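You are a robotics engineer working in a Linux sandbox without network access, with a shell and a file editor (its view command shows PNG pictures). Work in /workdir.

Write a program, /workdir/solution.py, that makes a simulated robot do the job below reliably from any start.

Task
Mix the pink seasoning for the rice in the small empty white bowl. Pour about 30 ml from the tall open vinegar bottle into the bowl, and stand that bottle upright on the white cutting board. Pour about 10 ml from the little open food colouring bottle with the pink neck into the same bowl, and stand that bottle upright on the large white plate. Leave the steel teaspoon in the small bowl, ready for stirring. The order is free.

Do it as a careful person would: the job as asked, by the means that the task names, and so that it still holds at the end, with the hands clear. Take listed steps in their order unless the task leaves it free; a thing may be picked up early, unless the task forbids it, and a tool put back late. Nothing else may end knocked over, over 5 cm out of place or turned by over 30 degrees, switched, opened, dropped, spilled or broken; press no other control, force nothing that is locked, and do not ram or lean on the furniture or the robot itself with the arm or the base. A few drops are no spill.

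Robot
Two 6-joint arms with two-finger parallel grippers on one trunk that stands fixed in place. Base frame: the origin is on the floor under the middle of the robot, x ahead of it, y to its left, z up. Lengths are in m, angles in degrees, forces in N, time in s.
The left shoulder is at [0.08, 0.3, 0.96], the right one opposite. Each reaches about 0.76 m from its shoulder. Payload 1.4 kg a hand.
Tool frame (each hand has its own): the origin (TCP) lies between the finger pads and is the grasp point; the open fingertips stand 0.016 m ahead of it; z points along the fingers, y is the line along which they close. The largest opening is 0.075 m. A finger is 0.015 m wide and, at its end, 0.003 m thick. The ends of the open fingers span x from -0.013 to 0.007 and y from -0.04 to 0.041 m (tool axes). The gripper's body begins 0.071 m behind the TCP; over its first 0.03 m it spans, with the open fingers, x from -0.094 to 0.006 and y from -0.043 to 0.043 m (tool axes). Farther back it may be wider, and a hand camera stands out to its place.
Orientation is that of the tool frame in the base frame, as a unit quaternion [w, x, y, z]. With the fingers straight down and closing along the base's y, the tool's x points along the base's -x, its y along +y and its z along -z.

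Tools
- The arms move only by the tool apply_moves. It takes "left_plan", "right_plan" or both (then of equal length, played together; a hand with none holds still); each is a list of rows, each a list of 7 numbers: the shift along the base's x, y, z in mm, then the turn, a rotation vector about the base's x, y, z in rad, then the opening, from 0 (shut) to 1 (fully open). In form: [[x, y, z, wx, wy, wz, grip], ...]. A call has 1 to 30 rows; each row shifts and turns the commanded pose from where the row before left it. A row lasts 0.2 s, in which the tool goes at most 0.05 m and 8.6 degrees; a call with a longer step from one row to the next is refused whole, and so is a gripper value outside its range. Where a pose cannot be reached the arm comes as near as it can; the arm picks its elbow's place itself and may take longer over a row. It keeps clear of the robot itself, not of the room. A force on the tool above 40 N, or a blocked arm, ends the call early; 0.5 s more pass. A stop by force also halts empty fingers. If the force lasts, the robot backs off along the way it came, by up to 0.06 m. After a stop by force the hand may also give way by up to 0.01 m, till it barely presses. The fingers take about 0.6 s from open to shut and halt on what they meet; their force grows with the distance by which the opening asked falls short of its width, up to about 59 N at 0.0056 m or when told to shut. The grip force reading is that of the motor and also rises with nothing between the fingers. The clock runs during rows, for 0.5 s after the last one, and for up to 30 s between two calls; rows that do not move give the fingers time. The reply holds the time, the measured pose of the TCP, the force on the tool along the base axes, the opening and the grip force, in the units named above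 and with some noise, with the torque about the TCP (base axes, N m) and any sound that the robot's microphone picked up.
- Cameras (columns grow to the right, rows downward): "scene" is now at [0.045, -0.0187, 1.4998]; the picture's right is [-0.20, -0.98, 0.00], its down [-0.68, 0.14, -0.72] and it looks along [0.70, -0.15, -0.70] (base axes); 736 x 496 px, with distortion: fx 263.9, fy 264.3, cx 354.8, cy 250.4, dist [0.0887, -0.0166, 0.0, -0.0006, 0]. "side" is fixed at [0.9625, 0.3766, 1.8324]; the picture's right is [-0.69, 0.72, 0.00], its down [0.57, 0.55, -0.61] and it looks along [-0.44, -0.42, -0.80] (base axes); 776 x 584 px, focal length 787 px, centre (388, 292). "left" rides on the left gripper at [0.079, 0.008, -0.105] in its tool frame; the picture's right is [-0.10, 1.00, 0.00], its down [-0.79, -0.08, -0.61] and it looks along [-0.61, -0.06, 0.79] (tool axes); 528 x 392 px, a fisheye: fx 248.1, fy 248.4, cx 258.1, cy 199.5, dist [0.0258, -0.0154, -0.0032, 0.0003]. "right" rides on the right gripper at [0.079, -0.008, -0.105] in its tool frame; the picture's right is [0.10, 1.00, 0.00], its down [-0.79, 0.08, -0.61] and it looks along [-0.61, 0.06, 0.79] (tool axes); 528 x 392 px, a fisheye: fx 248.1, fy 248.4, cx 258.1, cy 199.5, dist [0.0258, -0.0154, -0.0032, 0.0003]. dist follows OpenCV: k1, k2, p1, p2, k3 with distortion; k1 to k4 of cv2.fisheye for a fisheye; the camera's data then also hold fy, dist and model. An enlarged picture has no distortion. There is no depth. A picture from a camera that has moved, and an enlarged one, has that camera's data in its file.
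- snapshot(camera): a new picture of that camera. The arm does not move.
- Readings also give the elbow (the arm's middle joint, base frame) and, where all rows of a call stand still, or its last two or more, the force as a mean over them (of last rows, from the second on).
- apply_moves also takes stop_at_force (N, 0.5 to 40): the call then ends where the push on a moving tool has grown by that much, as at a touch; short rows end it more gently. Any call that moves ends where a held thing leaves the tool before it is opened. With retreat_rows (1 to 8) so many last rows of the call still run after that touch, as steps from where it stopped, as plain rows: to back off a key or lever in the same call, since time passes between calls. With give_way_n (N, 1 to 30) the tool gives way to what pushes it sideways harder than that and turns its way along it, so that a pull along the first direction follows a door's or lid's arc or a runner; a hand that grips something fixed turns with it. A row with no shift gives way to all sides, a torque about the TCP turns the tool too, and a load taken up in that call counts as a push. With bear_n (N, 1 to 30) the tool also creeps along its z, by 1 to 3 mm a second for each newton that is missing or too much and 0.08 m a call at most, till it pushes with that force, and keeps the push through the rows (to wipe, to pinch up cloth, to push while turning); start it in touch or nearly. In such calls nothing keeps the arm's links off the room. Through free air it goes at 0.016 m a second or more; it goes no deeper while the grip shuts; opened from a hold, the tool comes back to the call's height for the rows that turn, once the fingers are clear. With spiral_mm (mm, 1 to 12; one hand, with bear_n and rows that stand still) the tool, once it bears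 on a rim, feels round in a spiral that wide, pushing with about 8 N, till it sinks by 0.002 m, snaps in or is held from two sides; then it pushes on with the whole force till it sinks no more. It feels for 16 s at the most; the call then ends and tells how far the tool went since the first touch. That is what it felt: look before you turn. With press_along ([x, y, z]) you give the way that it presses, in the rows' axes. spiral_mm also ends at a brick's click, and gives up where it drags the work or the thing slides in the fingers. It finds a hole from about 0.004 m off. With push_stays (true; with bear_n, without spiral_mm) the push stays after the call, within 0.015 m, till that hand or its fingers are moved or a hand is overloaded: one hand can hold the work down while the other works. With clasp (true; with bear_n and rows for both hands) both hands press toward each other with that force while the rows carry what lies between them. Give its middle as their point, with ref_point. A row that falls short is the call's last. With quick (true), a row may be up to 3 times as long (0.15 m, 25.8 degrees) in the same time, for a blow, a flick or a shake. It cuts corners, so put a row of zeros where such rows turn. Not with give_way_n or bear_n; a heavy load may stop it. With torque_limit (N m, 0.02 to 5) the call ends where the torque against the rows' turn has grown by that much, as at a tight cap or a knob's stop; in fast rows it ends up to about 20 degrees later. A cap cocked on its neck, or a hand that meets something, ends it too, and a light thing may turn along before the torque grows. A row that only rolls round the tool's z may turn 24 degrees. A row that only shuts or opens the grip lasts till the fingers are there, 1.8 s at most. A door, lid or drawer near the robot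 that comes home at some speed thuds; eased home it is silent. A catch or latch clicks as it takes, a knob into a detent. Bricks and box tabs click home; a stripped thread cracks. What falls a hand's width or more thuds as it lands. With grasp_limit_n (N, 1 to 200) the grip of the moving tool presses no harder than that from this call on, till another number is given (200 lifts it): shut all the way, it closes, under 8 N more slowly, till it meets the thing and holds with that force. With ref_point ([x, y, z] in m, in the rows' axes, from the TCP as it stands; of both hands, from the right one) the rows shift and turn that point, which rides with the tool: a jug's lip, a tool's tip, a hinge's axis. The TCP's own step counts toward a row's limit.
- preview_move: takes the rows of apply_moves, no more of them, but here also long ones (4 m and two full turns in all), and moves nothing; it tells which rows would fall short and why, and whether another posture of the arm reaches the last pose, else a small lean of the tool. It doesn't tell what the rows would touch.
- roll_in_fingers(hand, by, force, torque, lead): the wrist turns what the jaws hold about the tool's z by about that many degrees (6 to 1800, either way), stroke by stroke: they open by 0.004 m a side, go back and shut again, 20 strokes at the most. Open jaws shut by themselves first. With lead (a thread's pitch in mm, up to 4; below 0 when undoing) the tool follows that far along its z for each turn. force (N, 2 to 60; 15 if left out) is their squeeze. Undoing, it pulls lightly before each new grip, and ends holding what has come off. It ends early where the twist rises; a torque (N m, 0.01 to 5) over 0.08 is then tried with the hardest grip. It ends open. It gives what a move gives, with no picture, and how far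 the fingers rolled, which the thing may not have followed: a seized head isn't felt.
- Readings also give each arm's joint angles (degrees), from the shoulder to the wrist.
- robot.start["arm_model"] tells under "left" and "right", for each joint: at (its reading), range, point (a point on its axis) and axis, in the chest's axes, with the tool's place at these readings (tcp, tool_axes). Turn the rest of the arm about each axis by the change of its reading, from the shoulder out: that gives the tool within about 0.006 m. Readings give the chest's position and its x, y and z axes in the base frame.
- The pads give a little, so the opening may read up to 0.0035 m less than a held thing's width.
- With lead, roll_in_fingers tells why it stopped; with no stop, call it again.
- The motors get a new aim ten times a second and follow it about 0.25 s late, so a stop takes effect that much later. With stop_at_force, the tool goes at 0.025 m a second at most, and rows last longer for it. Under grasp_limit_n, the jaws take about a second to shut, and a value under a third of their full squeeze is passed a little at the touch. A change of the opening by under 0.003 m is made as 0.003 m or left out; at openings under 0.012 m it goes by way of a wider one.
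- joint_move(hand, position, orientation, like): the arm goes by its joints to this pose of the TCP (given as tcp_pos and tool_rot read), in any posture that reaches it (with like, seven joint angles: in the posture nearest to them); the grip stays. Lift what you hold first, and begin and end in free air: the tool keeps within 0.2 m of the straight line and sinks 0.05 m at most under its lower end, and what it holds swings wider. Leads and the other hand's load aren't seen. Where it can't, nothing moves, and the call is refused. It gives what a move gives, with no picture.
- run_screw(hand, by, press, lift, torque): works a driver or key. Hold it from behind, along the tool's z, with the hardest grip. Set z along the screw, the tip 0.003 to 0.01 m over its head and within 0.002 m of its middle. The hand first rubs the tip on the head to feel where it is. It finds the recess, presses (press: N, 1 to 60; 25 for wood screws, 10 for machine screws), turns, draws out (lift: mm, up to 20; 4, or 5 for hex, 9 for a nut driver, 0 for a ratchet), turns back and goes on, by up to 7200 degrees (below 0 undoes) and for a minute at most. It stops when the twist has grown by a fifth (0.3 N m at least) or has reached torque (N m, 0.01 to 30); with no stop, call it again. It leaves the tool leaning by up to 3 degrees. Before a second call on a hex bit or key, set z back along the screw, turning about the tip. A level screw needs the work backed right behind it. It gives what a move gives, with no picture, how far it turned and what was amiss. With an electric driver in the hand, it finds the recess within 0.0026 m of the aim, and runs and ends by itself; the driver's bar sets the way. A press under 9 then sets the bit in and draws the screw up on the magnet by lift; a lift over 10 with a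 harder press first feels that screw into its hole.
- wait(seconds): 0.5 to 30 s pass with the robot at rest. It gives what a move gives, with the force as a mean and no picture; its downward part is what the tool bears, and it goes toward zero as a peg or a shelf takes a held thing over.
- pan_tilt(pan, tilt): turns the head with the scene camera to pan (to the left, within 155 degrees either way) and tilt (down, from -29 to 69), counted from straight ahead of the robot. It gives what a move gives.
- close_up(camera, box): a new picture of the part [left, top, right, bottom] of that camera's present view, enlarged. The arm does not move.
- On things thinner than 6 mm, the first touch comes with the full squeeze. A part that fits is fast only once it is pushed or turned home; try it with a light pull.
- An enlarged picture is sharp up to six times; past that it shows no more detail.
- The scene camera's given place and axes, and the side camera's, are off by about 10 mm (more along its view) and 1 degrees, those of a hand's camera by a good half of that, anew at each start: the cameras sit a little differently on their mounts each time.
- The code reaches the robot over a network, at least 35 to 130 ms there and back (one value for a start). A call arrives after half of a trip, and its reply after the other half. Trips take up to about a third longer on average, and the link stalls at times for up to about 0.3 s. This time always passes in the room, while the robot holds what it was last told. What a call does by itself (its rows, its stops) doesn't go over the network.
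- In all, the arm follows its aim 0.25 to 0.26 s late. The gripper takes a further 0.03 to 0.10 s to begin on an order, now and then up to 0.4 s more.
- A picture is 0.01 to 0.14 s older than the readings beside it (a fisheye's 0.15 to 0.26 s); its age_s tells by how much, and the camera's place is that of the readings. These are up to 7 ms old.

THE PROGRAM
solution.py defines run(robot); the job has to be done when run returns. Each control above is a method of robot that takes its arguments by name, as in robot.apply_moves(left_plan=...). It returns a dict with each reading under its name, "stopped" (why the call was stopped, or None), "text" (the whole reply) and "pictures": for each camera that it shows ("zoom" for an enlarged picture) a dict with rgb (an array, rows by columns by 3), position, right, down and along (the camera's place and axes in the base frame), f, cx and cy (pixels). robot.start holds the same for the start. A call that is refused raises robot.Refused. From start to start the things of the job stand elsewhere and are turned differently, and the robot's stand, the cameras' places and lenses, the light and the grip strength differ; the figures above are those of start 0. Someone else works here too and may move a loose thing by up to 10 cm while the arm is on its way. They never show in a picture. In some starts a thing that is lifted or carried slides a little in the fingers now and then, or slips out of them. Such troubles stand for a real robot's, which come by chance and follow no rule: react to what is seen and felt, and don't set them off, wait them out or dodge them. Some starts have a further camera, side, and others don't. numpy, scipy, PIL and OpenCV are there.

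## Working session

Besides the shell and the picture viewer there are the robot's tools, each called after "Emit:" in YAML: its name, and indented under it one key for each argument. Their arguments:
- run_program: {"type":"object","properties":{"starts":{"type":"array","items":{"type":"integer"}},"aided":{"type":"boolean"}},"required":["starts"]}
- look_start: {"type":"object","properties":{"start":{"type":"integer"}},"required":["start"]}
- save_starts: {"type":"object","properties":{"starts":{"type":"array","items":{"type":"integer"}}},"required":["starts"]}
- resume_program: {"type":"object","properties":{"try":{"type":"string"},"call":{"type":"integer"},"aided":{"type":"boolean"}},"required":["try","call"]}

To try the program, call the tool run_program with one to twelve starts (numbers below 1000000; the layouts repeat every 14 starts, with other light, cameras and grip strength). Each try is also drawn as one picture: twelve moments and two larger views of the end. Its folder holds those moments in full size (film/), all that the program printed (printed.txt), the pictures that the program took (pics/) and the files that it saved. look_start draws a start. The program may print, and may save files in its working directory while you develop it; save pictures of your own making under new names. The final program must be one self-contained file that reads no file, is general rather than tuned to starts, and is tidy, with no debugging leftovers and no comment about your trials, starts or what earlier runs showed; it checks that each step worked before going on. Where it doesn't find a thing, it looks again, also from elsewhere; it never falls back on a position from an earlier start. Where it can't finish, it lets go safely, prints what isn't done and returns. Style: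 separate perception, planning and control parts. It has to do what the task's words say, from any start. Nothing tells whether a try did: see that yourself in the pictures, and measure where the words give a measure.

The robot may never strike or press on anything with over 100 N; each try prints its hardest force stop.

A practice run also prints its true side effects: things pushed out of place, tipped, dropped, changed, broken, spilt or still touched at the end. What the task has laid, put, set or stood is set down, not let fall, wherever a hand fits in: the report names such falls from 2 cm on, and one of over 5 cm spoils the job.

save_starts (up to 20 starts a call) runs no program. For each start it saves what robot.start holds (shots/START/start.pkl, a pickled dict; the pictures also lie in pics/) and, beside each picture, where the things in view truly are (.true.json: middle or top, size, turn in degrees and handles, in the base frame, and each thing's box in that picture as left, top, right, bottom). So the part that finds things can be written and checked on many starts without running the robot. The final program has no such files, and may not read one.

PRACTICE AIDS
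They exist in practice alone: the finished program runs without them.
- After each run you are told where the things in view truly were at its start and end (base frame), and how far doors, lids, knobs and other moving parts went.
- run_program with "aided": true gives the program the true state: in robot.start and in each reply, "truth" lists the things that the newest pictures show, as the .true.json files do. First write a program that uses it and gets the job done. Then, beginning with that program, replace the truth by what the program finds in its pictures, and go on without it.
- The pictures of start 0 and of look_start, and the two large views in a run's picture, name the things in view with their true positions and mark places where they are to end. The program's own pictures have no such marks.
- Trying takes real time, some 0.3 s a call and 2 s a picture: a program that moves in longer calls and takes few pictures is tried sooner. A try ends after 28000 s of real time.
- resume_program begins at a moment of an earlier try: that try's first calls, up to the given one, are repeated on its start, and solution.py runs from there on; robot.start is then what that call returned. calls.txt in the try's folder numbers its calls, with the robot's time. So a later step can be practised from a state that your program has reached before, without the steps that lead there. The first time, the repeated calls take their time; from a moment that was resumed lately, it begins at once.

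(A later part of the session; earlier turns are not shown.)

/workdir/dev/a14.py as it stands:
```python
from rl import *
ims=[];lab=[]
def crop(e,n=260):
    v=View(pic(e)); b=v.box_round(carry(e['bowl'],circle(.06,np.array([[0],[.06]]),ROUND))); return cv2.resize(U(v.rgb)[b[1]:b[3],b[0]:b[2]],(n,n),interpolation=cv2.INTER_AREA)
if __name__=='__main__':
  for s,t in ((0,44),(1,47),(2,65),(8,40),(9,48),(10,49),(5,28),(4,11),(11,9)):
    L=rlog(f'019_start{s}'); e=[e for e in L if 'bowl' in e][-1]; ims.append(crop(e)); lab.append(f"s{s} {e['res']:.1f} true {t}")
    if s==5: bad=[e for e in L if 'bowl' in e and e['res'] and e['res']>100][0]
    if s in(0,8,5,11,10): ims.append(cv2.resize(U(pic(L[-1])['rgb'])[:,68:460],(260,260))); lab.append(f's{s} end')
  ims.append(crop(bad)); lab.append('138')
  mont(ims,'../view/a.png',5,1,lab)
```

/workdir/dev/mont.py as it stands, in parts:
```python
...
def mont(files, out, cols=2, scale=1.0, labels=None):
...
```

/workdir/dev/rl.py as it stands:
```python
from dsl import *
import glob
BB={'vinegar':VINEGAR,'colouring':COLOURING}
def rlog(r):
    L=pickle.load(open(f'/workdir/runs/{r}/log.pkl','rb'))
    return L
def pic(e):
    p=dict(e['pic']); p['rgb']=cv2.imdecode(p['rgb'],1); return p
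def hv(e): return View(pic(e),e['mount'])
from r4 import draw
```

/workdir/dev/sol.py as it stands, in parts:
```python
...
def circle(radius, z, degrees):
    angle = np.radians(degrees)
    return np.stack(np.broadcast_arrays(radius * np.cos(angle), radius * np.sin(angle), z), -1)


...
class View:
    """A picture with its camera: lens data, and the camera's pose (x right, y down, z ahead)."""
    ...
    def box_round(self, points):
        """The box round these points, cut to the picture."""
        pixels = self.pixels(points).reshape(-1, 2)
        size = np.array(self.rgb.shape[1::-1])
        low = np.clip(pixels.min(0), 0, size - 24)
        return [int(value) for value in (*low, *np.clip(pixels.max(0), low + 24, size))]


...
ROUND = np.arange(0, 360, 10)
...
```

Emit:
run_program:
  starts: [20,21,22,23,24,25,26,27,28,29,30,31]

```text
start 20: the program ran to its end; ended at 629 s after 360 calls; force stops 0; side effects: none; picture: runs/020_start20/film.png
truly, at the start (base frame, m): rice vinegar bottle middle [0.582, -0.207, 0.999], turned -82.0 degrees; small rice bowl middle [0.521, -0.063, 0.93], turned 21.0 degrees; board top [0.765, 0.03, 0.911], turned -88.0 degrees; food colouring bottle middle [0.563, 0.077, 0.943], turned -152.0 degrees; serving plate top [0.428, 0.366, 0.906], turned 75.0 degrees; teaspoon middle [0.385, 0.074, 0.907], turned 97.0 degrees; vinegar cap middle [0.5, -0.35, 0.908], turned -90.0 degrees; serving plate middle [0.428, 0.366, 0.91], turned 75.0 degrees; right unit drawer middle [0.577, -0.25, 0.78], slid to 0.0 (shut 0.0, open 0.475); colouring cap middle [0.6, 0.38, 0.908], turned -90.0 degrees
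truly, at the end (base frame, m): rice vinegar bottle middle [0.719, 0.102, 1.01], turned -55.0 degrees; small rice bowl middle [0.521, -0.063, 0.93], turned 21.0 degrees; board top [0.765, 0.03, 0.911], turned -88.0 degrees; food colouring bottle middle [0.427, 0.365, 0.949], turned -96.0 degrees; serving plate top [0.428, 0.366, 0.906], turned 75.0 degrees; teaspoon middle [0.385, 0.074, 0.907], turned 97.0 degrees; serving plate middle [0.428, 0.366, 0.91], turned 75.0 degrees
truly, parts that move: right unit drawer slides from 0 (shut) to 475 (open) mm: 0 at the start, 0 to 0 on the way, 0 at the end; lunch box catch turns from 0 (shut) to 100 (open) degrees: 0 at the start, 0 to 0 on the way, 0 at the end; lunch box lid turns from 0 (shut) to 105 (open) degrees: -0 at the start, -0 to -0 on the way, -0 at the end
Trying again: the bowl is not seen where it was
Trying again: the bowl is not seen where it was
Trying again: the bowl is not seen where it was
Trying again: the bowl is not seen where it was
Trying again: the bowl is not in clear view
Trying again: the left arm stopped: stopped in row 6 (left hand): the held thing left the tool; the commanded pose is now the measured one
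Trying again: the bowl is not in clear view
Trying again: the bowl is not in clear view
Trying again: the bowl is not in clear view
Trying again: the bowl is not in clear view
Trying again: the bowl is not in clear view
Giving up: serve did not work
NOT done: vinegar bottle on the board
NOT done: spoon in the bowl
col . . . . 81.4:3.8 83.5:3.8 85.0:3.9 87.1:3.8 89.3:4.1 88.5:8.2 89.5:8.5 90.6:9.4 = 9.1
vin . . . . . 85.1:6.5 85.4:14.2 86.3:25.3 85.8:29.6 = 28.6

start 21: the program ran to its end; ended at 559 s after 339 calls; force stops 0; side effects: none; picture: runs/020_start21/film.png
truly, at the start (base frame, m): rice vinegar bottle middle [0.687, -0.268, 0.999], turned 53.0 degrees; small rice bowl middle [0.563, -0.138, 0.93], turned 70.0 degrees; board top [0.815, -0.02, 0.911], turned -88.0 degrees; food colouring bottle middle [0.648, 0.002, 0.943], turned -78.0 degrees; serving plate top [0.488, 0.258, 0.906], turned 174.0 degrees; teaspoon middle [0.414, -0.032, 0.907], turned -98.0 degrees; serving plate middle [0.488, 0.258, 0.91], turned 174.0 degrees; vinegar cap middle [0.55, -0.4, 0.908], turned -90.0 degrees; right unit drawer middle [0.627, -0.3, 0.78], slid to 0.0 (shut 0.0, open 0.475); colouring cap middle [0.65, 0.33, 0.908], turned -90.0 degrees; right middle cupboard door middle [0.429, 0.176, 0.51], turned to 0.0 degrees (shut 0.0, open 108.0)
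truly, at the end (base frame, m): rice vinegar bottle middle [0.753, -0.123, 1.01], turned 83.0 degrees; small rice bowl middle [0.563, -0.138, 0.93], turned 70.0 degrees; board top [0.815, -0.02, 0.911], turned -88.0 degrees; food colouring bottle middle [0.476, 0.233, 0.949], turned -43.0 degrees; serving plate top [0.488, 0.258, 0.906], turned 174.0 degrees; teaspoon middle [0.591, -0.111, 0.951], turned -150.0 degrees
truly, parts that move: right unit drawer slides from 0 (shut) to 475 (open) mm: 0 at the start, 0 to 0 on the way, 0 at the end; right middle cupboard door turns from 0 (shut) to 108 (open) degrees: 0 at the start, 0 to 0 on the way, 0 at the end; lunch box catch turns from 0 (shut) to 100 (open) degrees: 0 at the start, 0 to 0 on the way, 0 at the end; lunch box lid turns from 0 (shut) to 105 (open) degrees: -0 at the start, -0 to -0 on the way, -0 at the end
col . . . . 89.6:3.3 91.7:7.4 92.5:8.9 93.5:9.7 = 9.5
vin . . . 82.9:-0.6 . . . . . . . 91.3:4.9 92.4:16.3 92.5:24.9 92.2:29.3 = 28.7

start 22: the program ran to its end; ended at 396 s after 248 calls; force stops 0; side effects: none; picture: runs/020_start22/film.png
truly, at the start (base frame, m): rice vinegar bottle middle [0.44, -0.178, 0.999], turned -157.0 degrees; small rice bowl middle [0.524, -0.049, 0.93], turned 66.0 degrees; board top [0.765, 0.03, 0.911], turned -88.0 degrees; food colouring bottle middle [0.584, 0.116, 0.943], turned 26.0 degrees; serving plate top [0.468, 0.379, 0.906], turned -95.0 degrees; teaspoon middle [0.41, -0.05, 0.907], turned -90.0 degrees; vinegar cap middle [0.5, -0.35, 0.908], turned -90.0 degrees; serving plate middle [0.468, 0.379, 0.91], turned -95.0 degrees; right unit drawer middle [0.577, -0.25, 0.78], slid to 0.0 (shut 0.0, open 0.475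); colouring cap middle [0.6, 0.38, 0.908], turned -90.0 degrees; right middle cupboard door middle [0.379, 0.226, 0.51], turned to 0.0 degrees (shut 0.0, open 108.0)
truly, at the end (base frame, m): rice vinegar bottle middle [0.726, 0.103, 1.01], turned -134.0 degrees; small rice bowl middle [0.524, -0.049, 0.93], turned 66.0 degrees; board top [0.765, 0.03, 0.911], turned -89.0 degrees; food colouring bottle middle [0.466, 0.376, 0.949], turned 55.0 degrees; serving plate top [0.468, 0.379, 0.906], turned -95.0 degrees; teaspoon middle [0.546, -0.018, 0.951], turned -149.0 degrees; serving plate middle [0.468, 0.379, 0.91], turned -95.0 degrees
truly, parts that move: right unit drawer slides from 0 (shut) to 475 (open) mm: 0 at the start, 0 to 0 on the way, 0 at the end; right middle cupboard door turns from 0 (shut) to 108 (open) degrees: 0 at the start, 0 to 0 on the way, 0 at the end
col . . . 86.5:4.2 87.9:7.9 88.9:7.4 90.4:10.2 = 10.2
vin . . . . . . . . 89.8:7.1 90.2:14.8 91.0:26.0 90.3:29.2 = 29.3

start 23: the program ran to its end; ended at 305 s after 194 calls; force stops 0; side effects: none; picture: runs/020_start23/film.png
truly, at the start (base frame, m): rice vinegar bottle middle [0.558, -0.1, 0.999], turned 16.0 degrees; small rice bowl middle [0.519, 0.055, 0.93], turned 121.0 degrees; board top [0.765, 0.03, 0.911], turned -88.0 degrees; food colouring bottle middle [0.391, 0.064, 0.943], turned -163.0 degrees; serving plate top [0.52, 0.27, 0.906], turned -90.0 degrees; teaspoon middle [0.418, -0.108, 0.907], turned 81.0 degrees; serving plate middle [0.52, 0.27, 0.91], turned -90.0 degrees; vinegar cap middle [0.5, -0.35, 0.908], turned -90.0 degrees; right unit drawer middle [0.577, -0.25, 0.78], slid to 0.0 (shut 0.0, open 0.475); colouring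 cap middle [0.6, 0.38, 0.908], turned -90.0 degrees; right middle cupboard door middle [0.379, 0.226, 0.51], turned to 0.0 degrees (shut 0.0, open 108.0)
truly, at the end (base frame, m): rice vinegar bottle middle [0.719, 0.084, 1.01], turned 23.0 degrees; small rice bowl middle [0.519, 0.055, 0.93], turned 121.0 degrees; board top [0.765, 0.03, 0.911], turned -88.0 degrees; food colouring bottle middle [0.526, 0.27, 0.949], turned -139.0 degrees; serving plate top [0.52, 0.27, 0.906], turned -90.0 degrees; teaspoon middle [0.418, -0.108, 0.907], turned 81.0 degrees
truly, parts that move: right unit drawer slides from 0 (shut) to 475 (open) mm: 0 at the start, 0 to 0 on the way, 0 at the end; right middle cupboard door turns from 0 (shut) to 108 (open) degrees: 0 at the start, 0 to 0 on the way, 0 at the end
col . . 84.0:3.0 86.2:4.7 88.2:9.3 = 9.1
vin . . . . . . . 88.4:7.0 89.6:16.8 90.1:28.3 = 28.0

start 24: the program ran to its end; ended at 198 s after 190 calls; force stops 0; side effects: none; picture: runs/020_start24/film.png
truly, at the start (base frame, m): rice vinegar bottle middle [0.528, -0.256, 0.999], turned -111.0 degrees; small rice bowl middle [0.6, -0.107, 0.93], turned 179.0 degrees; board top [0.815, -0.02, 0.911], turned -88.0 degrees; food colouring bottle middle [0.512, 0.001, 0.943], turned 116.0 degrees; serving plate top [0.464, 0.208, 0.906], turned -1.0 degrees; teaspoon middle [0.441, -0.05, 0.907], turned 101.0 degrees; serving plate middle [0.464, 0.208, 0.91], turned -1.0 degrees; vinegar cap middle [0.55, -0.4, 0.908], turned -90.0 degrees; right unit drawer middle [0.627, -0.3, 0.78], slid to 0.0 (shut 0.0, open 0.475); colouring cap middle [0.65, 0.33, 0.908], turned -90.0 degrees; right middle cupboard door middle [0.429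, 0.176, 0.51], turned to 0.0 degrees (shut 0.0, open 108.0)
truly, at the end (base frame, m): rice vinegar bottle middle [0.528, -0.256, 0.999], turned -111.0 degrees; small rice bowl middle [0.6, -0.107, 0.93], turned 179.0 degrees; board top [0.815, -0.02, 0.911], turned -88.0 degrees; food colouring bottle middle [0.512, 0.001, 0.943], turned 116.0 degrees; serving plate top [0.464, 0.208, 0.906], turned -1.0 degrees; teaspoon middle [0.441, -0.05, 0.907], turned 101.0 degrees
truly, parts that move: right unit drawer slides from 0 (shut) to 475 (open) mm: 0 at the start, 0 to 0 on the way, 0 at the end; right middle cupboard door turns from 0 (shut) to 108 (open) degrees: 0 at the start, 0 to 0 on the way, 0 at the end
Trying again: not found: bowl
Trying again: not found: bowl
Trying again: not found: bowl
Trying again: not found: bowl
Trying again: not found: bowl
Trying again: not found: bowl
Trying again: not found: bowl
Trying again: not found: bowl
Giving up: serve did not work
NOT done: 0.0 of 10 ml colouring poured
NOT done: colouring bottle on the plate
NOT done: 0.0 of 30 ml vinegar poured
NOT done: vinegar bottle on the board
NOT done: spoon in the bowl

start 25: the program ran to its end; ended at 511 s after 325 calls; force stops 0; side effects: none; picture: runs/020_start25/film.png
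truly, at the start (base frame, m): rice vinegar bottle middle [0.574, -0.292, 0.999], turned 67.0 degrees; small rice bowl middle [0.528, 0.059, 0.93], turned 39.0 degrees; board top [0.765, 0.08, 0.911], turned -88.0 degrees; food colouring bottle middle [0.383, 0.19, 0.943], turned -17.0 degrees; serving plate top [0.52, 0.32, 0.906], turned -90.0 degrees; teaspoon middle [0.39, 0.041, 0.907], turned 111.0 degrees; vinegar cap middle [0.5, -0.3, 0.908], turned -90.0 degrees; serving plate middle [0.52, 0.32, 0.91], turned -90.0 degrees; right unit drawer middle [0.577, -0.2, 0.78], slid to 0.0 (shut 0.0, open 0.475); colouring cap middle [0.6, 0.43, 0.908], turned -90.0 degrees; right middle cupboard door middle [0.379, 0.276, 0.51], turned to 0.0 degrees (shut 0.0, open 108.0)
truly, at the end (base frame, m): rice vinegar bottle middle [0.714, 0.158, 1.01], turned 124.0 degrees; small rice bowl middle [0.528, 0.059, 0.93], turned 39.0 degrees; board top [0.765, 0.08, 0.911], turned -89.0 degrees; food colouring bottle middle [0.531, 0.324, 0.949], turned -15.0 degrees; serving plate top [0.52, 0.32, 0.906], turned -90.0 degrees; teaspoon middle [0.555, 0.041, 0.949], turned 135.0 degrees
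truly, parts that move: right unit drawer slides from 0 (shut) to 475 (open) mm: 0 at the start, 0 to 0 on the way, 0 at the end; right middle cupboard door turns from 0 (shut) to 108 (open) degrees: 0 at the start, 0 to 0 on the way, 0 at the end; lunch box catch turns from 0 (shut) to 100 (open) degrees: 0 at the start, 0 to 0 on the way, 0 at the end; lunch box lid turns from 0 (shut) to 105 (open) degrees: -0 at the start, -0 to -0 on the way, -0 at the end
Trying again: the bowl is not seen where it was
Trying again: the left arm stopped: stopped in row 10 (left hand): the held thing left the tool; the commanded pose is now the measured one
col . . 83.8:3.8 85.6:8.0 86.7:7.8 87.8:10.2 = 9.9
vin . . . . . . 83.4:-0.9 . . . 89.0:11.7 85.2:28.9 = 29.7

start 26: the program ran to its end; ended at 185 s after 129 calls; force stops 0; side effects: none; picture: runs/020_start26/film.png
truly, at the start (base frame, m): rice vinegar bottle middle [0.55, -0.15, 0.999], turned 102.0 degrees; small rice bowl middle [0.595, -0.03, 0.93], turned 105.0 degrees; board top [0.815, -0.02, 0.911], turned -88.0 degrees; food colouring bottle middle [0.473, 0.054, 0.943], turned 7.0 degrees; serving plate top [0.487, 0.229, 0.906], turned -104.0 degrees; teaspoon middle [0.409, -0.114, 0.907], turned 89.0 degrees; serving plate middle [0.487, 0.229, 0.91], turned -104.0 degrees; vinegar cap middle [0.55, -0.4, 0.908], turned -90.0 degrees; right unit drawer middle [0.627, -0.3, 0.78], slid to 0.0 (shut 0.0, open 0.475); colouring cap middle [0.65, 0.33, 0.908], turned -90.0 degrees; right middle cupboard door middle [0.429, 0.176, 0.51], turned to 0.0 degrees (shut 0.0, open 108.0)
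truly, at the end (base frame, m): rice vinegar bottle middle [0.55, -0.15, 0.999], turned 102.0 degrees; small rice bowl middle [0.595, -0.03, 0.93], turned 105.0 degrees; board top [0.815, -0.02, 0.911], turned -88.0 degrees; food colouring bottle middle [0.476, 0.222, 0.949], turned 31.0 degrees; serving plate top [0.487, 0.229, 0.906], turned -104.0 degrees; teaspoon middle [0.409, -0.114, 0.907], turned 89.0 degrees
truly, parts that move: right unit drawer slides from 0 (shut) to 475 (open) mm: 0 at the start, 0 to 0 on the way, 0 at the end; right middle cupboard door turns from 0 (shut) to 108 (open) degrees: 0 at the start, 0 to 0 on the way, 0 at the end
Trying again: the bowl is not seen where it was
Trying again: the bowl is not seen where it was
Trying again: the bowl is not seen where it was
Trying again: the bowl is not seen where it was
Trying again: the bowl is not seen where it was
Trying again: the bowl is not seen where it was
Trying again: the bowl is not seen where it was
Giving up: serve did not work
While letting go: the right arm did not reach its aim
NOT done: 0.0 of 10 ml colouring poured
NOT done: colouring bottle on the plate
NOT done: 0.0 of 30 ml vinegar poured
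NOT done: vinegar bottle on the board
NOT done: spoon in the bowl

start 27: the program ran to its end; ended at 550 s after 340 calls; force stops 0; side effects: none; picture: runs/020_start27/film.png
truly, at the start (base frame, m): rice vinegar bottle middle [0.384, -0.239, 0.999], turned 55.0 degrees; small rice bowl middle [0.527, -0.084, 0.93], turned -21.0 degrees; board top [0.765, 0.03, 0.911], turned -88.0 degrees; food colouring bottle middle [0.574, 0.077, 0.943], turned 134.0 degrees; serving plate top [0.52, 0.27, 0.906], turned -90.0 degrees; teaspoon middle [0.392, -0.083, 0.907], turned 90.0 degrees; vinegar cap middle [0.5, -0.35, 0.908], turned -90.0 degrees; serving plate middle [0.52, 0.27, 0.91], turned -90.0 degrees; colouring cap middle [0.6, 0.38, 0.908], turned -90.0 degrees; right unit drawer middle [0.577, -0.25, 0.78], slid to 0.0 (shut 0.0, open 0.475); right middle cupboard door middle [0.379, 0.226, 0.51], turned to 0.0 degrees (shut 0.0, open 108.0)
truly, at the end (base frame, m): rice vinegar bottle middle [0.704, 0.124, 1.01], turned 91.0 degrees; small rice bowl middle [0.527, -0.084, 0.93], turned -21.0 degrees; board top [0.765, 0.03, 0.911], turned -89.0 degrees; food colouring bottle middle [0.514, 0.266, 0.949], turned 141.0 degrees; serving plate top [0.52, 0.27, 0.906], turned -90.0 degrees; teaspoon middle [0.56, -0.064, 0.951], turned -172.0 degrees
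truly, parts that move: right unit drawer slides from 0 (shut) to 475 (open) mm: 0 at the start, 0 to 0 on the way, 0 at the end; right middle cupboard door turns from 0 (shut) to 108 (open) degrees: 0 at the start, 0 to 0 on the way, 0 at the end
col . . . . 88.2:3.6 90.3:7.6 91.2:8.7 92.0:9.6 = 9.5
vin . . . . . . . . 86.2:1.1 87.7:9.0 83.3:9.4 83.9:8.6 85.3:8.6 86.2:15.0 87.1:24.3 86.2:24.5 86.8:25.0 86.3:25.3 86.9:26.1 87.3:29.2 = 29.1

start 28: the program ran to its end; ended at 440 s after 293 calls; force stops 0; side effects: none; picture: runs/020_start28/film.png
truly, at the start (base frame, m): rice vinegar bottle middle [0.629, -0.229, 0.999], turned -92.0 degrees; small rice bowl middle [0.502, -0.042, 0.93], turned 126.0 degrees; board top [0.815, -0.02, 0.911], turned -88.0 degrees; food colouring bottle middle [0.62, -0.039, 0.943], turned -17.0 degrees; serving plate top [0.57, 0.22, 0.906], turned -90.0 degrees; teaspoon middle [0.452, -0.214, 0.907], turned -162.0 degrees; vinegar cap middle [0.55, -0.4, 0.908], turned -90.0 degrees; serving plate middle [0.57, 0.22, 0.91], turned -90.0 degrees; right unit drawer middle [0.627, -0.3, 0.78], slid to 0.0 (shut 0.0, open 0.475); colouring cap middle [0.65, 0.33, 0.908], turned -90.0 degrees; right middle cupboard door middle [0.429, 0.176, 0.51], turned to 0.0 degrees (shut 0.0, open 108.0)
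truly, at the end (base frame, m): rice vinegar bottle middle [0.763, -0.116, 1.01], turned -98.0 degrees; small rice bowl middle [0.502, -0.042, 0.93], turned 126.0 degrees; board top [0.815, -0.02, 0.911], turned -89.0 degrees; food colouring bottle middle [0.575, 0.217, 0.949], turned 11.0 degrees; serving plate top [0.57, 0.22, 0.906], turned -90.0 degrees; teaspoon middle [0.54, -0.039, 0.951], turned -153.0 degrees; vinegar cap middle [0.55, -0.4, 0.908], turned -90.0 degrees
truly, parts that move: right unit drawer slides from 0 (shut) to 475 (open) mm: 0 at the start, 0 to 0 on the way, 0 at the end; right middle cupboard door turns from 0 (shut) to 108 (open) degrees: 0 at the start, 0 to 0 on the way, 0 at the end; lunch box catch turns from 0 (shut) to 100 (open) degrees: 0 at the start, 0 to 0 on the way, 0 at the end
col . . 84.4:3.6 86.3:7.4 87.2:8.8 88.1:9.6 = 9.4
vin . . . . . . 86.4:1.1 87.8:9.6 88.7:19.0 88.9:31.0 = 31.3

start 29: the program ran to its end; ended at 447 s after 271 calls; force stops 0; side effects: none; picture: runs/020_start29/film.png
truly, at the start (base frame, m): rice vinegar bottle middle [0.526, -0.28, 0.999], turned 117.0 degrees; small rice bowl middle [0.552, -0.116, 0.93], turned 173.0 degrees; board top [0.765, -0.07, 0.911], turned -88.0 degrees; food colouring bottle middle [0.42, 0.016, 0.943], turned 169.0 degrees; serving plate top [0.435, 0.205, 0.906], turned 89.0 degrees; teaspoon middle [0.379, -0.257, 0.907], turned 92.0 degrees; serving plate middle [0.435, 0.205, 0.91], turned 89.0 degrees; vinegar cap middle [0.5, -0.45, 0.908], turned -90.0 degrees; right unit drawer middle [0.577, -0.35, 0.78], slid to 0.0 (shut 0.0, open 0.475); colouring cap middle [0.6, 0.28, 0.908], turned -90.0 degrees; left middle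 cupboard door middle [0.379, 0.574, 0.51], turned to 0.0 degrees (shut 0.0, open 108.0)
truly, at the end (base frame, m): rice vinegar bottle middle [0.712, -0.176, 1.01], turned 104.0 degrees; small rice bowl middle [0.552, -0.116, 0.93], turned 173.0 degrees; board top [0.765, -0.07, 0.911], turned -89.0 degrees; food colouring bottle middle [0.43, 0.201, 0.949], turned 178.0 degrees; serving plate top [0.435, 0.205, 0.906], turned 89.0 degrees; teaspoon middle [0.584, -0.113, 0.949], turned -180.0 degrees; vinegar cap middle [0.5, -0.45, 0.908], turned -90.0 degrees
truly, parts that move: right unit drawer slides from 0 (shut) to 475 (open) mm: 0 at the start, 0 to 0 on the way, 0 at the end; left middle cupboard door turns from 0 (shut) to 108 (open) degrees: 0 at the start, 0 to 0 on the way, 0 at the end; lunch box catch turns from 0 (shut) to 100 (open) degrees: 0 at the start, 0 to 0 on the way, 0 at the end
col . . 83.6:3.9 85.5:7.7 86.5:9.0 87.7:10.0 = 9.9
vin . . . . . . . . 87.6:0.7 87.9:0.7 89.6:6.6 90.5:14.6 91.1:24.7 90.8:29.0 = 29.4

start 30: the program ran to its end; ended at 424 s after 276 calls; force stops 0; side effects: none; picture: runs/020_start30/film.png
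truly, at the start (base frame, m): rice vinegar bottle middle [0.568, -0.224, 0.999], turned -75.0 degrees; small rice bowl middle [0.529, -0.008, 0.93], turned -125.0 degrees; board top [0.765, 0.03, 0.911], turned -88.0 degrees; food colouring bottle middle [0.482, 0.126, 0.943], turned 71.0 degrees; serving plate top [0.52, 0.27, 0.906], turned -90.0 degrees; teaspoon middle [0.372, 0.066, 0.907], turned -75.0 degrees; serving plate middle [0.52, 0.27, 0.91], turned -90.0 degrees; vinegar cap middle [0.5, -0.35, 0.908], turned -90.0 degrees; right unit drawer middle [0.577, -0.25, 0.78], slid to 0.0 (shut 0.0, open 0.475); colouring cap middle [0.6, 0.38, 0.908], turned -90.0 degrees; right middle cupboard door middle [0.379, 0.226, 0.51], turned to 0.0 degrees (shut 0.0, open 108.0)
truly, at the end (base frame, m): rice vinegar bottle middle [0.714, 0.103, 1.01], turned -27.0 degrees; small rice bowl middle [0.529, -0.008, 0.93], turned -125.0 degrees; board top [0.765, 0.03, 0.911], turned -88.0 degrees; food colouring bottle middle [0.525, 0.265, 0.949], turned 103.0 degrees; serving plate top [0.52, 0.27, 0.906], turned -90.0 degrees; teaspoon middle [0.553, 0.027, 0.952], turned -136.0 degrees
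truly, parts that move: right unit drawer slides from 0 (shut) to 475 (open) mm: 0 at the start, 0 to 0 on the way, 0 at the end; right middle cupboard door turns from 0 (shut) to 108 (open) degrees: 0 at the start, 0 to 0 on the way, 0 at the end; lunch box catch turns from 0 (shut) to 100 (open) degrees: 0 at the start, 0 to 0 on the way, 0 at the end; lunch box lid turns from 0 (shut) to 105 (open) degrees: -0 at the start, -0 to -0 on the way, -0 at the end
col . . . 86.0:3.4 88.5:4.2 90.4:9.3 = 9.1
vin . . . . . 84.3:1.8 85.2:1.8 85.5:5.8 86.4:16.4 87.2:28.0 = 26.9

start 31: the program ran to its end; ended at 407 s after 258 calls; force stops 0; side effects: none; picture: runs/020_start31/film.png
truly, at the start (base frame, m): rice vinegar bottle middle [0.547, -0.33, 0.999], turned -12.0 degrees; small rice bowl middle [0.524, -0.128, 0.93], turned 158.0 degrees; board top [0.765, -0.02, 0.911], turned -88.0 degrees; food colouring bottle middle [0.546, 0.04, 0.943], turned -7.0 degrees; serving plate top [0.445, 0.232, 0.906], turned 112.0 degrees; teaspoon middle [0.418, -0.164, 0.907], turned -89.0 degrees; serving plate middle [0.445, 0.232, 0.91], turned 112.0 degrees; vinegar cap middle [0.5, -0.4, 0.908], turned -90.0 degrees; right unit drawer middle [0.577, -0.3, 0.78], slid to 0.0 (shut 0.0, open 0.475); colouring cap middle [0.6, 0.33, 0.908], turned -90.0 degrees; right middle cupboard door middle [0.379, 0.176, 0.51], turned to 0.0 degrees (shut 0.0, open 108.0)
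truly, at the end (base frame, m): rice vinegar bottle middle [0.71, -0.134, 1.01], turned 23.0 degrees; small rice bowl middle [0.524, -0.128, 0.93], turned 158.0 degrees; board top [0.765, -0.02, 0.911], turned -89.0 degrees; food colouring bottle middle [0.446, 0.22, 0.949], turned 32.0 degrees; serving plate top [0.445, 0.232, 0.906], turned 112.0 degrees; teaspoon middle [0.561, -0.117, 0.951], turned -173.0 degrees; vinegar cap middle [0.5, -0.4, 0.908], turned -90.0 degrees
truly, parts that move: right unit drawer slides from 0 (shut) to 475 (open) mm: 0 at the start, 0 to 0 on the way, 0 at the end; right middle cupboard door turns from 0 (shut) to 108 (open) degrees: 0 at the start, 0 to 0 on the way, 0 at the end; lunch box catch turns from 0 (shut) to 100 (open) degrees: 0 at the start, 0 to 0 on the way, 0 at the end; lunch box lid turns from 0 (shut) to 105 (open) degrees: -0 at the start, -0 to -0 on the way, -0 at the end
Trying again: the bowl is not seen where it was
col . . . 86.0:3.5 88.0:4.2 90.3:9.0 91.0:9.9 = 9.8
vin . . . . . 85.8:-0.7 87.1:5.7 87.9:13.4 88.2:20.6 88.7:31.8 = 31.5
```

```bash
cd /workdir/runs; for s in 20 21 22 23 24 25 26 27 28 29 30 31; do echo "== $s: leans $(grep spoon_leans 020_start$s/dbg.txt | awk '{print $NF}' | tr '\n' ' ') | refit $(grep 'refit_outline bowl' 020_start$s/dbg.txt | awk '{print $6}' | tr '\n' ' ')"; done; grep -h RESUME 020_start2*/dbg.txt | cut -c1-900
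```

```text
== 20: leans  | refit 0.84 0.82 0.82 0.71 0.68 0.77 0.70 0.67 0.68 0.76 0.71 0.70 0.74 0.67 0.71 0.74 0.70 0.73 0.49 0.73 0.70 0.74 0.43 0.48 0.39 0.41 0.47 0.46 0.51 0.61 0.67 0.64 0.67 0.74 0.67 0.64 0.67 0.59 0.62 0.68 0.60 0.69 0.69 0.78 0.76 0.67 0.68 0.67 0.66 0.66 0.70 0.70 0.69 0.71 0.67 0.71 0.66 0.67 0.66 0.70 0.62 0.70 0.67 0.67 0.53 0.58 0.56 0.56 0.56 
== 21: leans 0.25 0.60  | refit 0.97 0.96 0.41 0.81 0.91 0.89 0.91 0.90 0.91 0.91 0.92 0.92 0.88 0.88 0.91 0.96 0.97 0.96 0.97 0.96 0.96 0.89 0.82 0.79 0.83 0.87 0.79 0.82 0.84 0.80 0.86 0.84 0.86 0.88 0.88 0.88 0.88 0.82 0.84 0.81 0.82 0.97 0.97 0.97 0.97 0.96 0.97 0.97 0.93 0.93 
== 22: leans 0.25 0.56  | refit 0.99 0.97 0.98 0.84 0.81 0.84 0.83 0.86 0.80 0.82 0.79 0.81 0.83 0.84 0.98 0.98 0.98 0.97 0.97 0.76 0.96 0.87 0.81 0.88 0.86 0.81 0.81 0.88 0.83 0.82 0.87 0.87 0.82 0.81 0.84 0.88 0.83 0.86 0.86 0.98 0.98 0.98 0.80 0.96 
== 23: leans 0.37  | refit 0.98 0.98 0.69 0.80 0.83 0.89 0.82 0.83 0.86 0.82 0.83 0.84 0.97 0.98 0.97 0.98 0.97 0.38 0.97 0.97 0.97 0.97 0.97 0.97 0.97 0.97 0.97 0.97 0.97 0.97 0.97 0.97 0.98 0.97 0.98 
== 24: leans  | refit 
== 25: leans 0.23 0.20 0.56  | refit 0.96 0.97 0.97 0.60 0.68 0.70 0.66 0.62 0.64 0.63 0.66 0.68 0.63 0.97 0.98 0.97 0.98 0.98 0.97 0.97 0.84 0.89 0.84 0.87 0.88 0.87 0.84 0.91 0.83 0.86 0.89 0.88 0.97 0.98 0.34 0.98 0.98 0.97 0.97 0.87 0.87 0.97 0.98 0.98 0.97 0.87 0.94 
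== 26: leans  | refit 0.98 0.98 0.98 0.97 0.41 0.98 0.98 0.98 0.98 0.98 0.98 0.98 0.98 0.98 0.99 0.98 0.98 0.98 0.98 0.98 0.98 0.98 0.98 
== 27: leans 0.25 0.76  | refit 0.98 0.98 0.98 0.72 0.69 0.73 0.67 0.73 0.71 0.72 0.70 0.71 0.64 0.69 0.67 0.98 0.98 0.98 0.98 0.98 0.98 0.92 0.84 0.82 0.81 0.81 0.80 0.79 0.84 0.88 0.84 0.83 0.91 0.98 0.98 0.98 0.98 0.89 0.84 0.86 0.87 0.88 0.86 0.86 0.87 0.92 0.88 0.88 0.88 0.87 0.88 0.98 0.98 0.98 0.98 0.96 
== 28: leans 0.21 0.71  | refit 0.98 0.98 0.98 0.69 0.67 0.67 0.68 0.64 0.67 0.67 0.74 0.63 0.66 0.98 0.98 0.98 0.98 0.98 0.98 0.97 0.91 0.90 0.92 0.92 0.89 0.91 0.89 0.90 0.92 0.92 0.91 0.92 0.92 0.97 0.99 0.97 0.98 0.98 0.70 0.96 
== 29: leans 0.23 0.74  | refit 0.98 0.98 0.51 0.89 0.87 0.83 0.87 0.86 0.82 0.77 0.80 0.81 0.84 0.99 0.97 0.98 0.99 0.98 0.99 0.98 0.93 0.97 0.92 0.94 0.94 0.94 0.90 0.96 0.93 0.97 0.91 0.93 0.97 0.98 0.97 0.97 0.98 0.98 0.98 0.98 0.99 0.98 0.96 
== 30: leans 0.26 0.60  | refit 0.98 0.97 0.98 0.79 0.79 0.76 0.77 0.78 0.78 0.81 0.82 0.81 0.97 0.97 0.97 0.97 0.97 0.97 0.97 0.87 0.86 0.88 0.88 0.89 0.86 0.86 0.89 0.89 0.89 0.88 0.82 0.83 0.80 0.82 0.87 0.89 0.97 0.97 0.98 0.98 0.97 0.86 0.97 
== 31: leans 0.29 0.75  | refit 0.98 0.98 0.18 0.98 0.98 0.98 0.84 0.89 0.84 0.84 0.86 0.87 0.88 0.89 0.89 0.87 0.97 0.97 0.97 0.97 0.97 0.97 0.97 0.97 0.96 0.96 0.97 0.97 0.97 0.97 0.97 0.97 0.97 0.97 0.97 0.97 0.97 0.97 0.97 0.97 0.97 0.97 0.68 0.94 
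532 RESUME stopped: stopped in row 6 (left hand): the held thing left the tool; the commanded pose is now the measured one aim-pose [-34.   0.  -1.] [ 0.4 -6.2 -0.9] aimq [-55.  35.  79.  -8.  10.  -3.] time: 531.8
447 RESUME stopped: stopped in row 10 (left hand): the held thing left the tool; the commanded pose is now the measured one aim-pose [ 3. -0.  7.] [0.1 0.1 0.1] aimq [-38.  29.  69.  64. -10.  28.] time: 446.8
164 RESUME did not reach its aim aim-pose [-45. -74. -44.] [ 6.1 -1.2  3.4] aimq [51. 51. 48. 20.  2. -0.] time: 163.7
```

```bash
cd /workdir/runs; grep -n -B3 -A1 "PRINT Trying" 020_start20/dbg.txt | cut -c1-170 | head -70; head -12 020_start24/dbg.txt | cut -c1-250
```

```text
44-99 [68 p26] find_bottle col True 0.75 [-1. -1. -0.] [-0.5 -0.3  0. ] None
45-104 [69 p26] trim tilt aim 88.89 read 88.17 err [ 1. -0. -0.] F [5.2, -4.7, 0.3]
46-107 [71 p27] refit_outline bowl 0.68 [-5.  1.  2.] [0. 0. 0.]
47:107 PRINT Trying again: the bowl is not seen where it was
48-116 [75 p29] find_spoon 0.69 [0.392 0.078 0.9  ] -84 None
--
61-139 [86 p35] check_hold True secure True [-0.001  0.     0.048] 32.7
62-144 [87 p35] trim tilt aim 85.09 read 84.54 err [  1.  -1. -11.] F [3.7, -3.3, 1.1]
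63-147 [89 p36] refit_outline bowl 0.71 [-5.  1.  2.] [ 0. -0.  0.]
64:147 PRINT Trying again: the bowl is not seen where it was
65-156 [93 p38] find_spoon 0.69 [0.392 0.078 0.9  ] -84 None
--
70-156 [95 p40] pour 2.40 toward 67.5 twist -50 above 0.046 aside [-0.015  0.015  0.02 ]
71-156 [96 p41] refit_outline bowl 0.73 [-9.  1. 12.] [0.8 1.4 0. ]
72-171 [99 p42] refit_outline bowl 0.49 [-5.  0.  2.] [-0. -0. -0.]
73:171 PRINT Trying again: the bowl is not seen where it was
74-180 [103 p44] find_spoon 0.69 [0.392 0.078 0.9  ] -84 None
--
110-238 [132 p59] find_bottle col True 0.92 [ 0.  0. -0.] [0.  0.1 0. ] None
111-244 [133 p59] trim tilt aim 92.37 read 91.87 err [ 0. -1. -0.] F [1.8, -1.5, 0.3]
112-247 [135 p60] refit_outline bowl 0.51 [-5.  1.  2.] [ 0. -0. -0.]
113:247 PRINT Trying again: the bowl is not seen where it was
114-256 [139 p62] find_spoon 0.69 [0.392 0.078 0.9  ] -84 None
--
148-326 [177 p79] find_spoon 0.70 [0.392 0.078 0.9  ] -84 None
149-326 [177 p79] update unseen [] boa[0.777 0.035] pla[0.437 0.375] bow[ 0.528 -0.059] vin[ 0.589 -0.205] col[0.436 0.375] pin[0.605 0.385] yel[ 0.503 -0.345] spo[0.384 
150-326 [178 p80] refit_outline bowl 0.59 [-11.   1.  13.] [-0.1 -1.  -0. ]
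151:326 PRINT Trying again: the bowl is not in clear view
152-326 [180 p82] find_spoon 0.70 [0.392 0.078 0.9  ] -84 None
--
286-chest axes: [[1.0, 0.0, 0.0], [0.0, 1.0, 0.0], [0.0, 0.0, 1.0]]
287-head pan, tilt: [0.1, 48.0]
288-stopped in row 6 (left hand): the held thing left the tool; the commanded pose is now the measured one
289:536 PRINT Trying again: the left arm stopped: stopped in row 6 (left hand): the held thing left the tool; the commanded pose is now the measured one
290-542 [309 p136] find_spoon 0.70 [0.392 0.078 0.9  ] -84 None
--
316-602 [347 p150] find_spoon 0.70 [0.392 0.078 0.9  ] -84 None
317-602 [347 p150] update unseen [] boa[0.777 0.035] pla[0.437 0.375] bow[ 0.528 -0.059] vin[0.734 0.107] col[0.436 0.375] pin[0.605 0.385] yel[ 0.503 -0.345] spo[0.384 0
318-602 [348 p151] refit_outline bowl 0.53 [-7. -1.  9.] [-1.3 -2.3 -0. ]
319:602 PRINT Trying again: the bowl is not in clear view
320-602 [350 p153] find_spoon 0.70 [0.392 0.078 0.9  ] -84 None
321-602 [350 p153] update unseen [] boa[0.777 0.035] pla[0.437 0.375] bow[ 0.528 -0.059] vin[0.734 0.107] col[0.436 0.375] pin[0.605 0.385] yel[ 0.503 -0.345] spo[0.384 0
322-602 [351 p154] refit_outline bowl 0.58 [-7. -2.  8.] [-1.8 -2.3 -0. ]
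323:602 PRINT Trying again: the bowl is not in clear view
324-602 [353 p156] find_spoon 0.70 [0.392 0.078 0.9  ] -84 None
325-602 [353 p156] update unseen [] boa[0.777 0.035] pla[0.437 0.375] bow[ 0.528 -0.059] vin[0.734 0.107] col[0.436 0.375] pin[0.605 0.385] yel[ 0.503 -0.345] spo[0.384 0
326-602 [354 p157] refit_outline bowl 0.56 [-10.   0.  12.] [-0.3 -1.1  0. ]
327:602 PRINT Trying again: the bowl is not in clear view
328-602 [356 p159] find_spoon 0.70 [0.392 0.078 0.9  ] -84 None
329-602 [356 p159] update unseen [] boa[0.777 0.035] pla[0.437 0.375] bow[ 0.528 -0.059] vin[0.734 0.107] col[0.436 0.375] pin[0.605 0.385] yel[ 0.503 -0.345] spo[0.384 0
330-602 [357 p160] refit_outline bowl 0.56 [-10.   0.  12.] [-0.3 -1.1 -0. ]
331:602 PRINT Trying again: the bowl is not in clear view
332-602 [359 p162] find_spoon 0.70 [0.392 0.078 0.9  ] -84 None
333-602 [359 p162] update unseen [] boa[0.777 0.035] pla[0.437 0.375] bow[ 0.528 -0.059] vin[0.734 0.107] col[0.436 0.375] pin[0.605 0.385] yel[ 0.503 -0.345] spo[0.384 0
334-602 [360 p163] refit_outline bowl 0.56 [-10.   1.  12.] [-0.1 -1.2 -0. ]
335:602 PRINT Trying again: the bowl is not in clear view
336-602 PRINT Giving up: serve did not work
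18 [12 p2] camera_mount [ 3.  0. -6.] [ 0.   0.1 -0.1]
24 [20 p5] camera_mount [-1.  1.  3.] [-0.1 -0.1  0.4]
26 [24 p8] find_spoon 0.63 [ 0.425 -0.066  0.9  ] -84 None
26 [24 p8] update unseen ['bowl'] boa[ 0.785 -0.037] pla[0.445 0.194] vin[ 0.516 -0.27 ] col[ 0.496 -0.012] pin[0.619 0.309] yel[ 0.533 -0.417] spo[0.417 0.004]
33 [28 p11] update unseen ['bowl'] 
35 [32 p14] update unseen ['bowl'] 
37 [36 p17] update unseen ['bowl'] 
39 [40 p20] update unseen ['bowl'] 
43 [42 p21] update unseen ['bowl'] 
48 PRINT Trying again: not found: bowl
48 [45 p23] find_spoon 0.65 [ 0.425 -0.066  0.9  ] -84 None
48 [45 p23] update unseen ['bowl'] boa[ 0.785 -0.037] pla[0.445 0.194] vin[ 0.516 -0.27 ] col[ 0.496 -0.012] pin[0.619 0.309] yel[ 0.533 -0.417] spo[0.417 0.004]
```

```bash
cd /workdir/dev; cat > b5.py <<'E'
from a14 import *
def bv(e,n=400):
    r=U(pic(e)['rgb']); return cv2.resize(r,(n,int(n*r.shape[0]/r.shape[1])),interpolation=cv2.INTER_AREA)
ims=[];lab=[]
for s,i in ((20,9),(20,27),(20,160),(24,8),(23,-2),(23,-1)):
    L=rlog(f'020_start{s}'); e=L[i]
    if s==24:
        v=View(pic(e)); b=v.box_round(circle(.1,.93,ROUND)+[.58,-.12,0]); ims.append(cv2.resize(U(v.rgb)[b[1]:b[3],b[0]:b[2]],(400,330)))
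    else: ims.append(bv(e))
    lab.append(f'{s} p{i} {e["stack"][2:4]}')
mont(ims,'../view/a.png',3,1,lab)
E
python3 b5.py; sed -n 8,30p ../runs/020_start26/dbg.txt | cut -c1-200; grep -A24 RESUME ../runs/020_start26/dbg.txt | cut -c1-400
```

```text
24 [26 p10] plan_errand right 6.89 True [-0.004  0.     0.051]
38 [30 p11] find_bottle col False 0.92 [-35.  28.   6.] [ 0.6  0.1 -0. ] None
38 [30 p11] agree right [-44.   6.   0.] rise -6 skew [0. 0. 0.] [ 0.3 -0.1 -0.5]
41 [33 p12] find_bottle col False 0.96 [1. 0. 0.] [0.2 0.7 0. ] None
41 [33 p12] agree right [-42.   7.   0.] rise -8 skew [0. 0. 0.] [ 0.4 -0.8 -0.7]
45 [37 p13] find_bottle col False 0.96 [-0. -3. -1.] [0.5 0.7 0. ] None
45 [37 p13] agree right [-40.   5.   0.] rise -7 skew [0. 0. 0.] [ 0.6 -1.5 -1.1]
48 [39 p14] find_bottle col False 0.92 [ 1.  1. -2.] [-0.7  0.7  0. ] None
48 [39 p14] agree right [-40.   5.   0.] rise -6 skew [0. 0. 0.] [ 0.3 -2.2 -0.5]
58 [47 p15] find_bottle col True 0.92 [-2. -0.  1.] [-0.9 -0.2  0. ] None
58 [47 p15] pick w [0.0296, 0.0304]
58 [47 p15] pour inf toward -180.0 twist -70 above 0.03 aside [-0.06 -0.06  0.  ]
64 [50 p16] find_bottle col True 1.00 [-0.  0.  0.] [-0.5 -0.2 -0. ] None
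68 [53 p16] lower_to_touch True [ 4.  4. -0.]
70 [55 p17] find_bottle col True 1.00 [-1.  0.  0.] [-0.6  1.6  0. ] None
70 [55 p17] check_hold True secure True [ 0.001 -0.     0.053] 26.9
74 [57 p17] put w [0.0296, 0.0585]
79 [60 p19] find_spoon 0.55 [ 0.447 -0.126  0.9  ] -96 None
79 [60 p19] update unseen [] boa[ 0.886 -0.031] pla[0.53  0.233] bow[ 0.648 -0.04 ] vin[ 0.605 -0.17 ] col[0.472 0.038] pin[0.701 0.337] yel[ 0.593 -0.429] spo[ 0.454 -0.056]
79 [61 p20] refit_outline bowl 0.98 [-43.   2.  39.] [-0.  -1.3  0. ]
79 [62 p21] refit_outline bowl 0.97 [ 0.  0. -0.] [-0.  0.  0.]
79 [62 p21] pool_volume 0.0
79 [62 p21] plan_errand right 4.62 True [-0.004  0.     0.051]
164 RESUME did not reach its aim aim-pose [-45. -74. -44.] [ 6.1 -1.2  3.4] aimq [51. 51. 48. 20.  2. -0.] time: 163.7
left_tcp_pos: [0.2482, 0.6299, 1.1794]
left_tool_rot: [0.542, -0.388, 0.676, 0.314]
left_force: [-0.4, 0.5, 0.7]
left_moment: [-0.03, 0.03, 0.02]
left_width: 0.0296
left_gripper_force: 0.0
left_joint angles: [-60.5, -23.9, 0.0, 111.0, 15.3, 89.5, -0.3]
left_elbow: [0.017, 0.224, 1.2011]
right_tcp_pos: [0.5249, 0.1605, 1.0555]
right_tool_rot: [0.455, -0.329, 0.802, 0.205]
right_force: [4.9, 3.9, 0.4]
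right_moment: [-0.1, 0.12, -0.02]
right_width: 0.0308
right_gripper_force: 32.5
right_joint angles: [44.1, 57.9, 0.0, 19.1, 43.2, 87.8, 0.7]
right_elbow: [0.2349, -0.13, 1.0999]
right hand out of reach, approached as far as the arm can: row 12 (row 12: the arm is stretched; short by 0.027 m and 2.0 degrees)
right joints allow a turn about the tool's z of: [120.0, -120.0]
chest position: [0.0, -0.0001, 0.9602]
chest axes: [[1.0, 0.0, 0.0], [0.0, 1.0, 0.0], [0.0, 0.0, 1.0]]
head pan
164 PRINT While letting go: the right arm did not reach its aim
168 [121 p58] refit_outline plate 0.78 [-22.  -8.  24.] [ 0.4 -1.3 -0. ]
168 [122 p59] find_bottle col True 1.00 [ 0.  0. -0.] [ 0.5  0.4 -0. ] None
```

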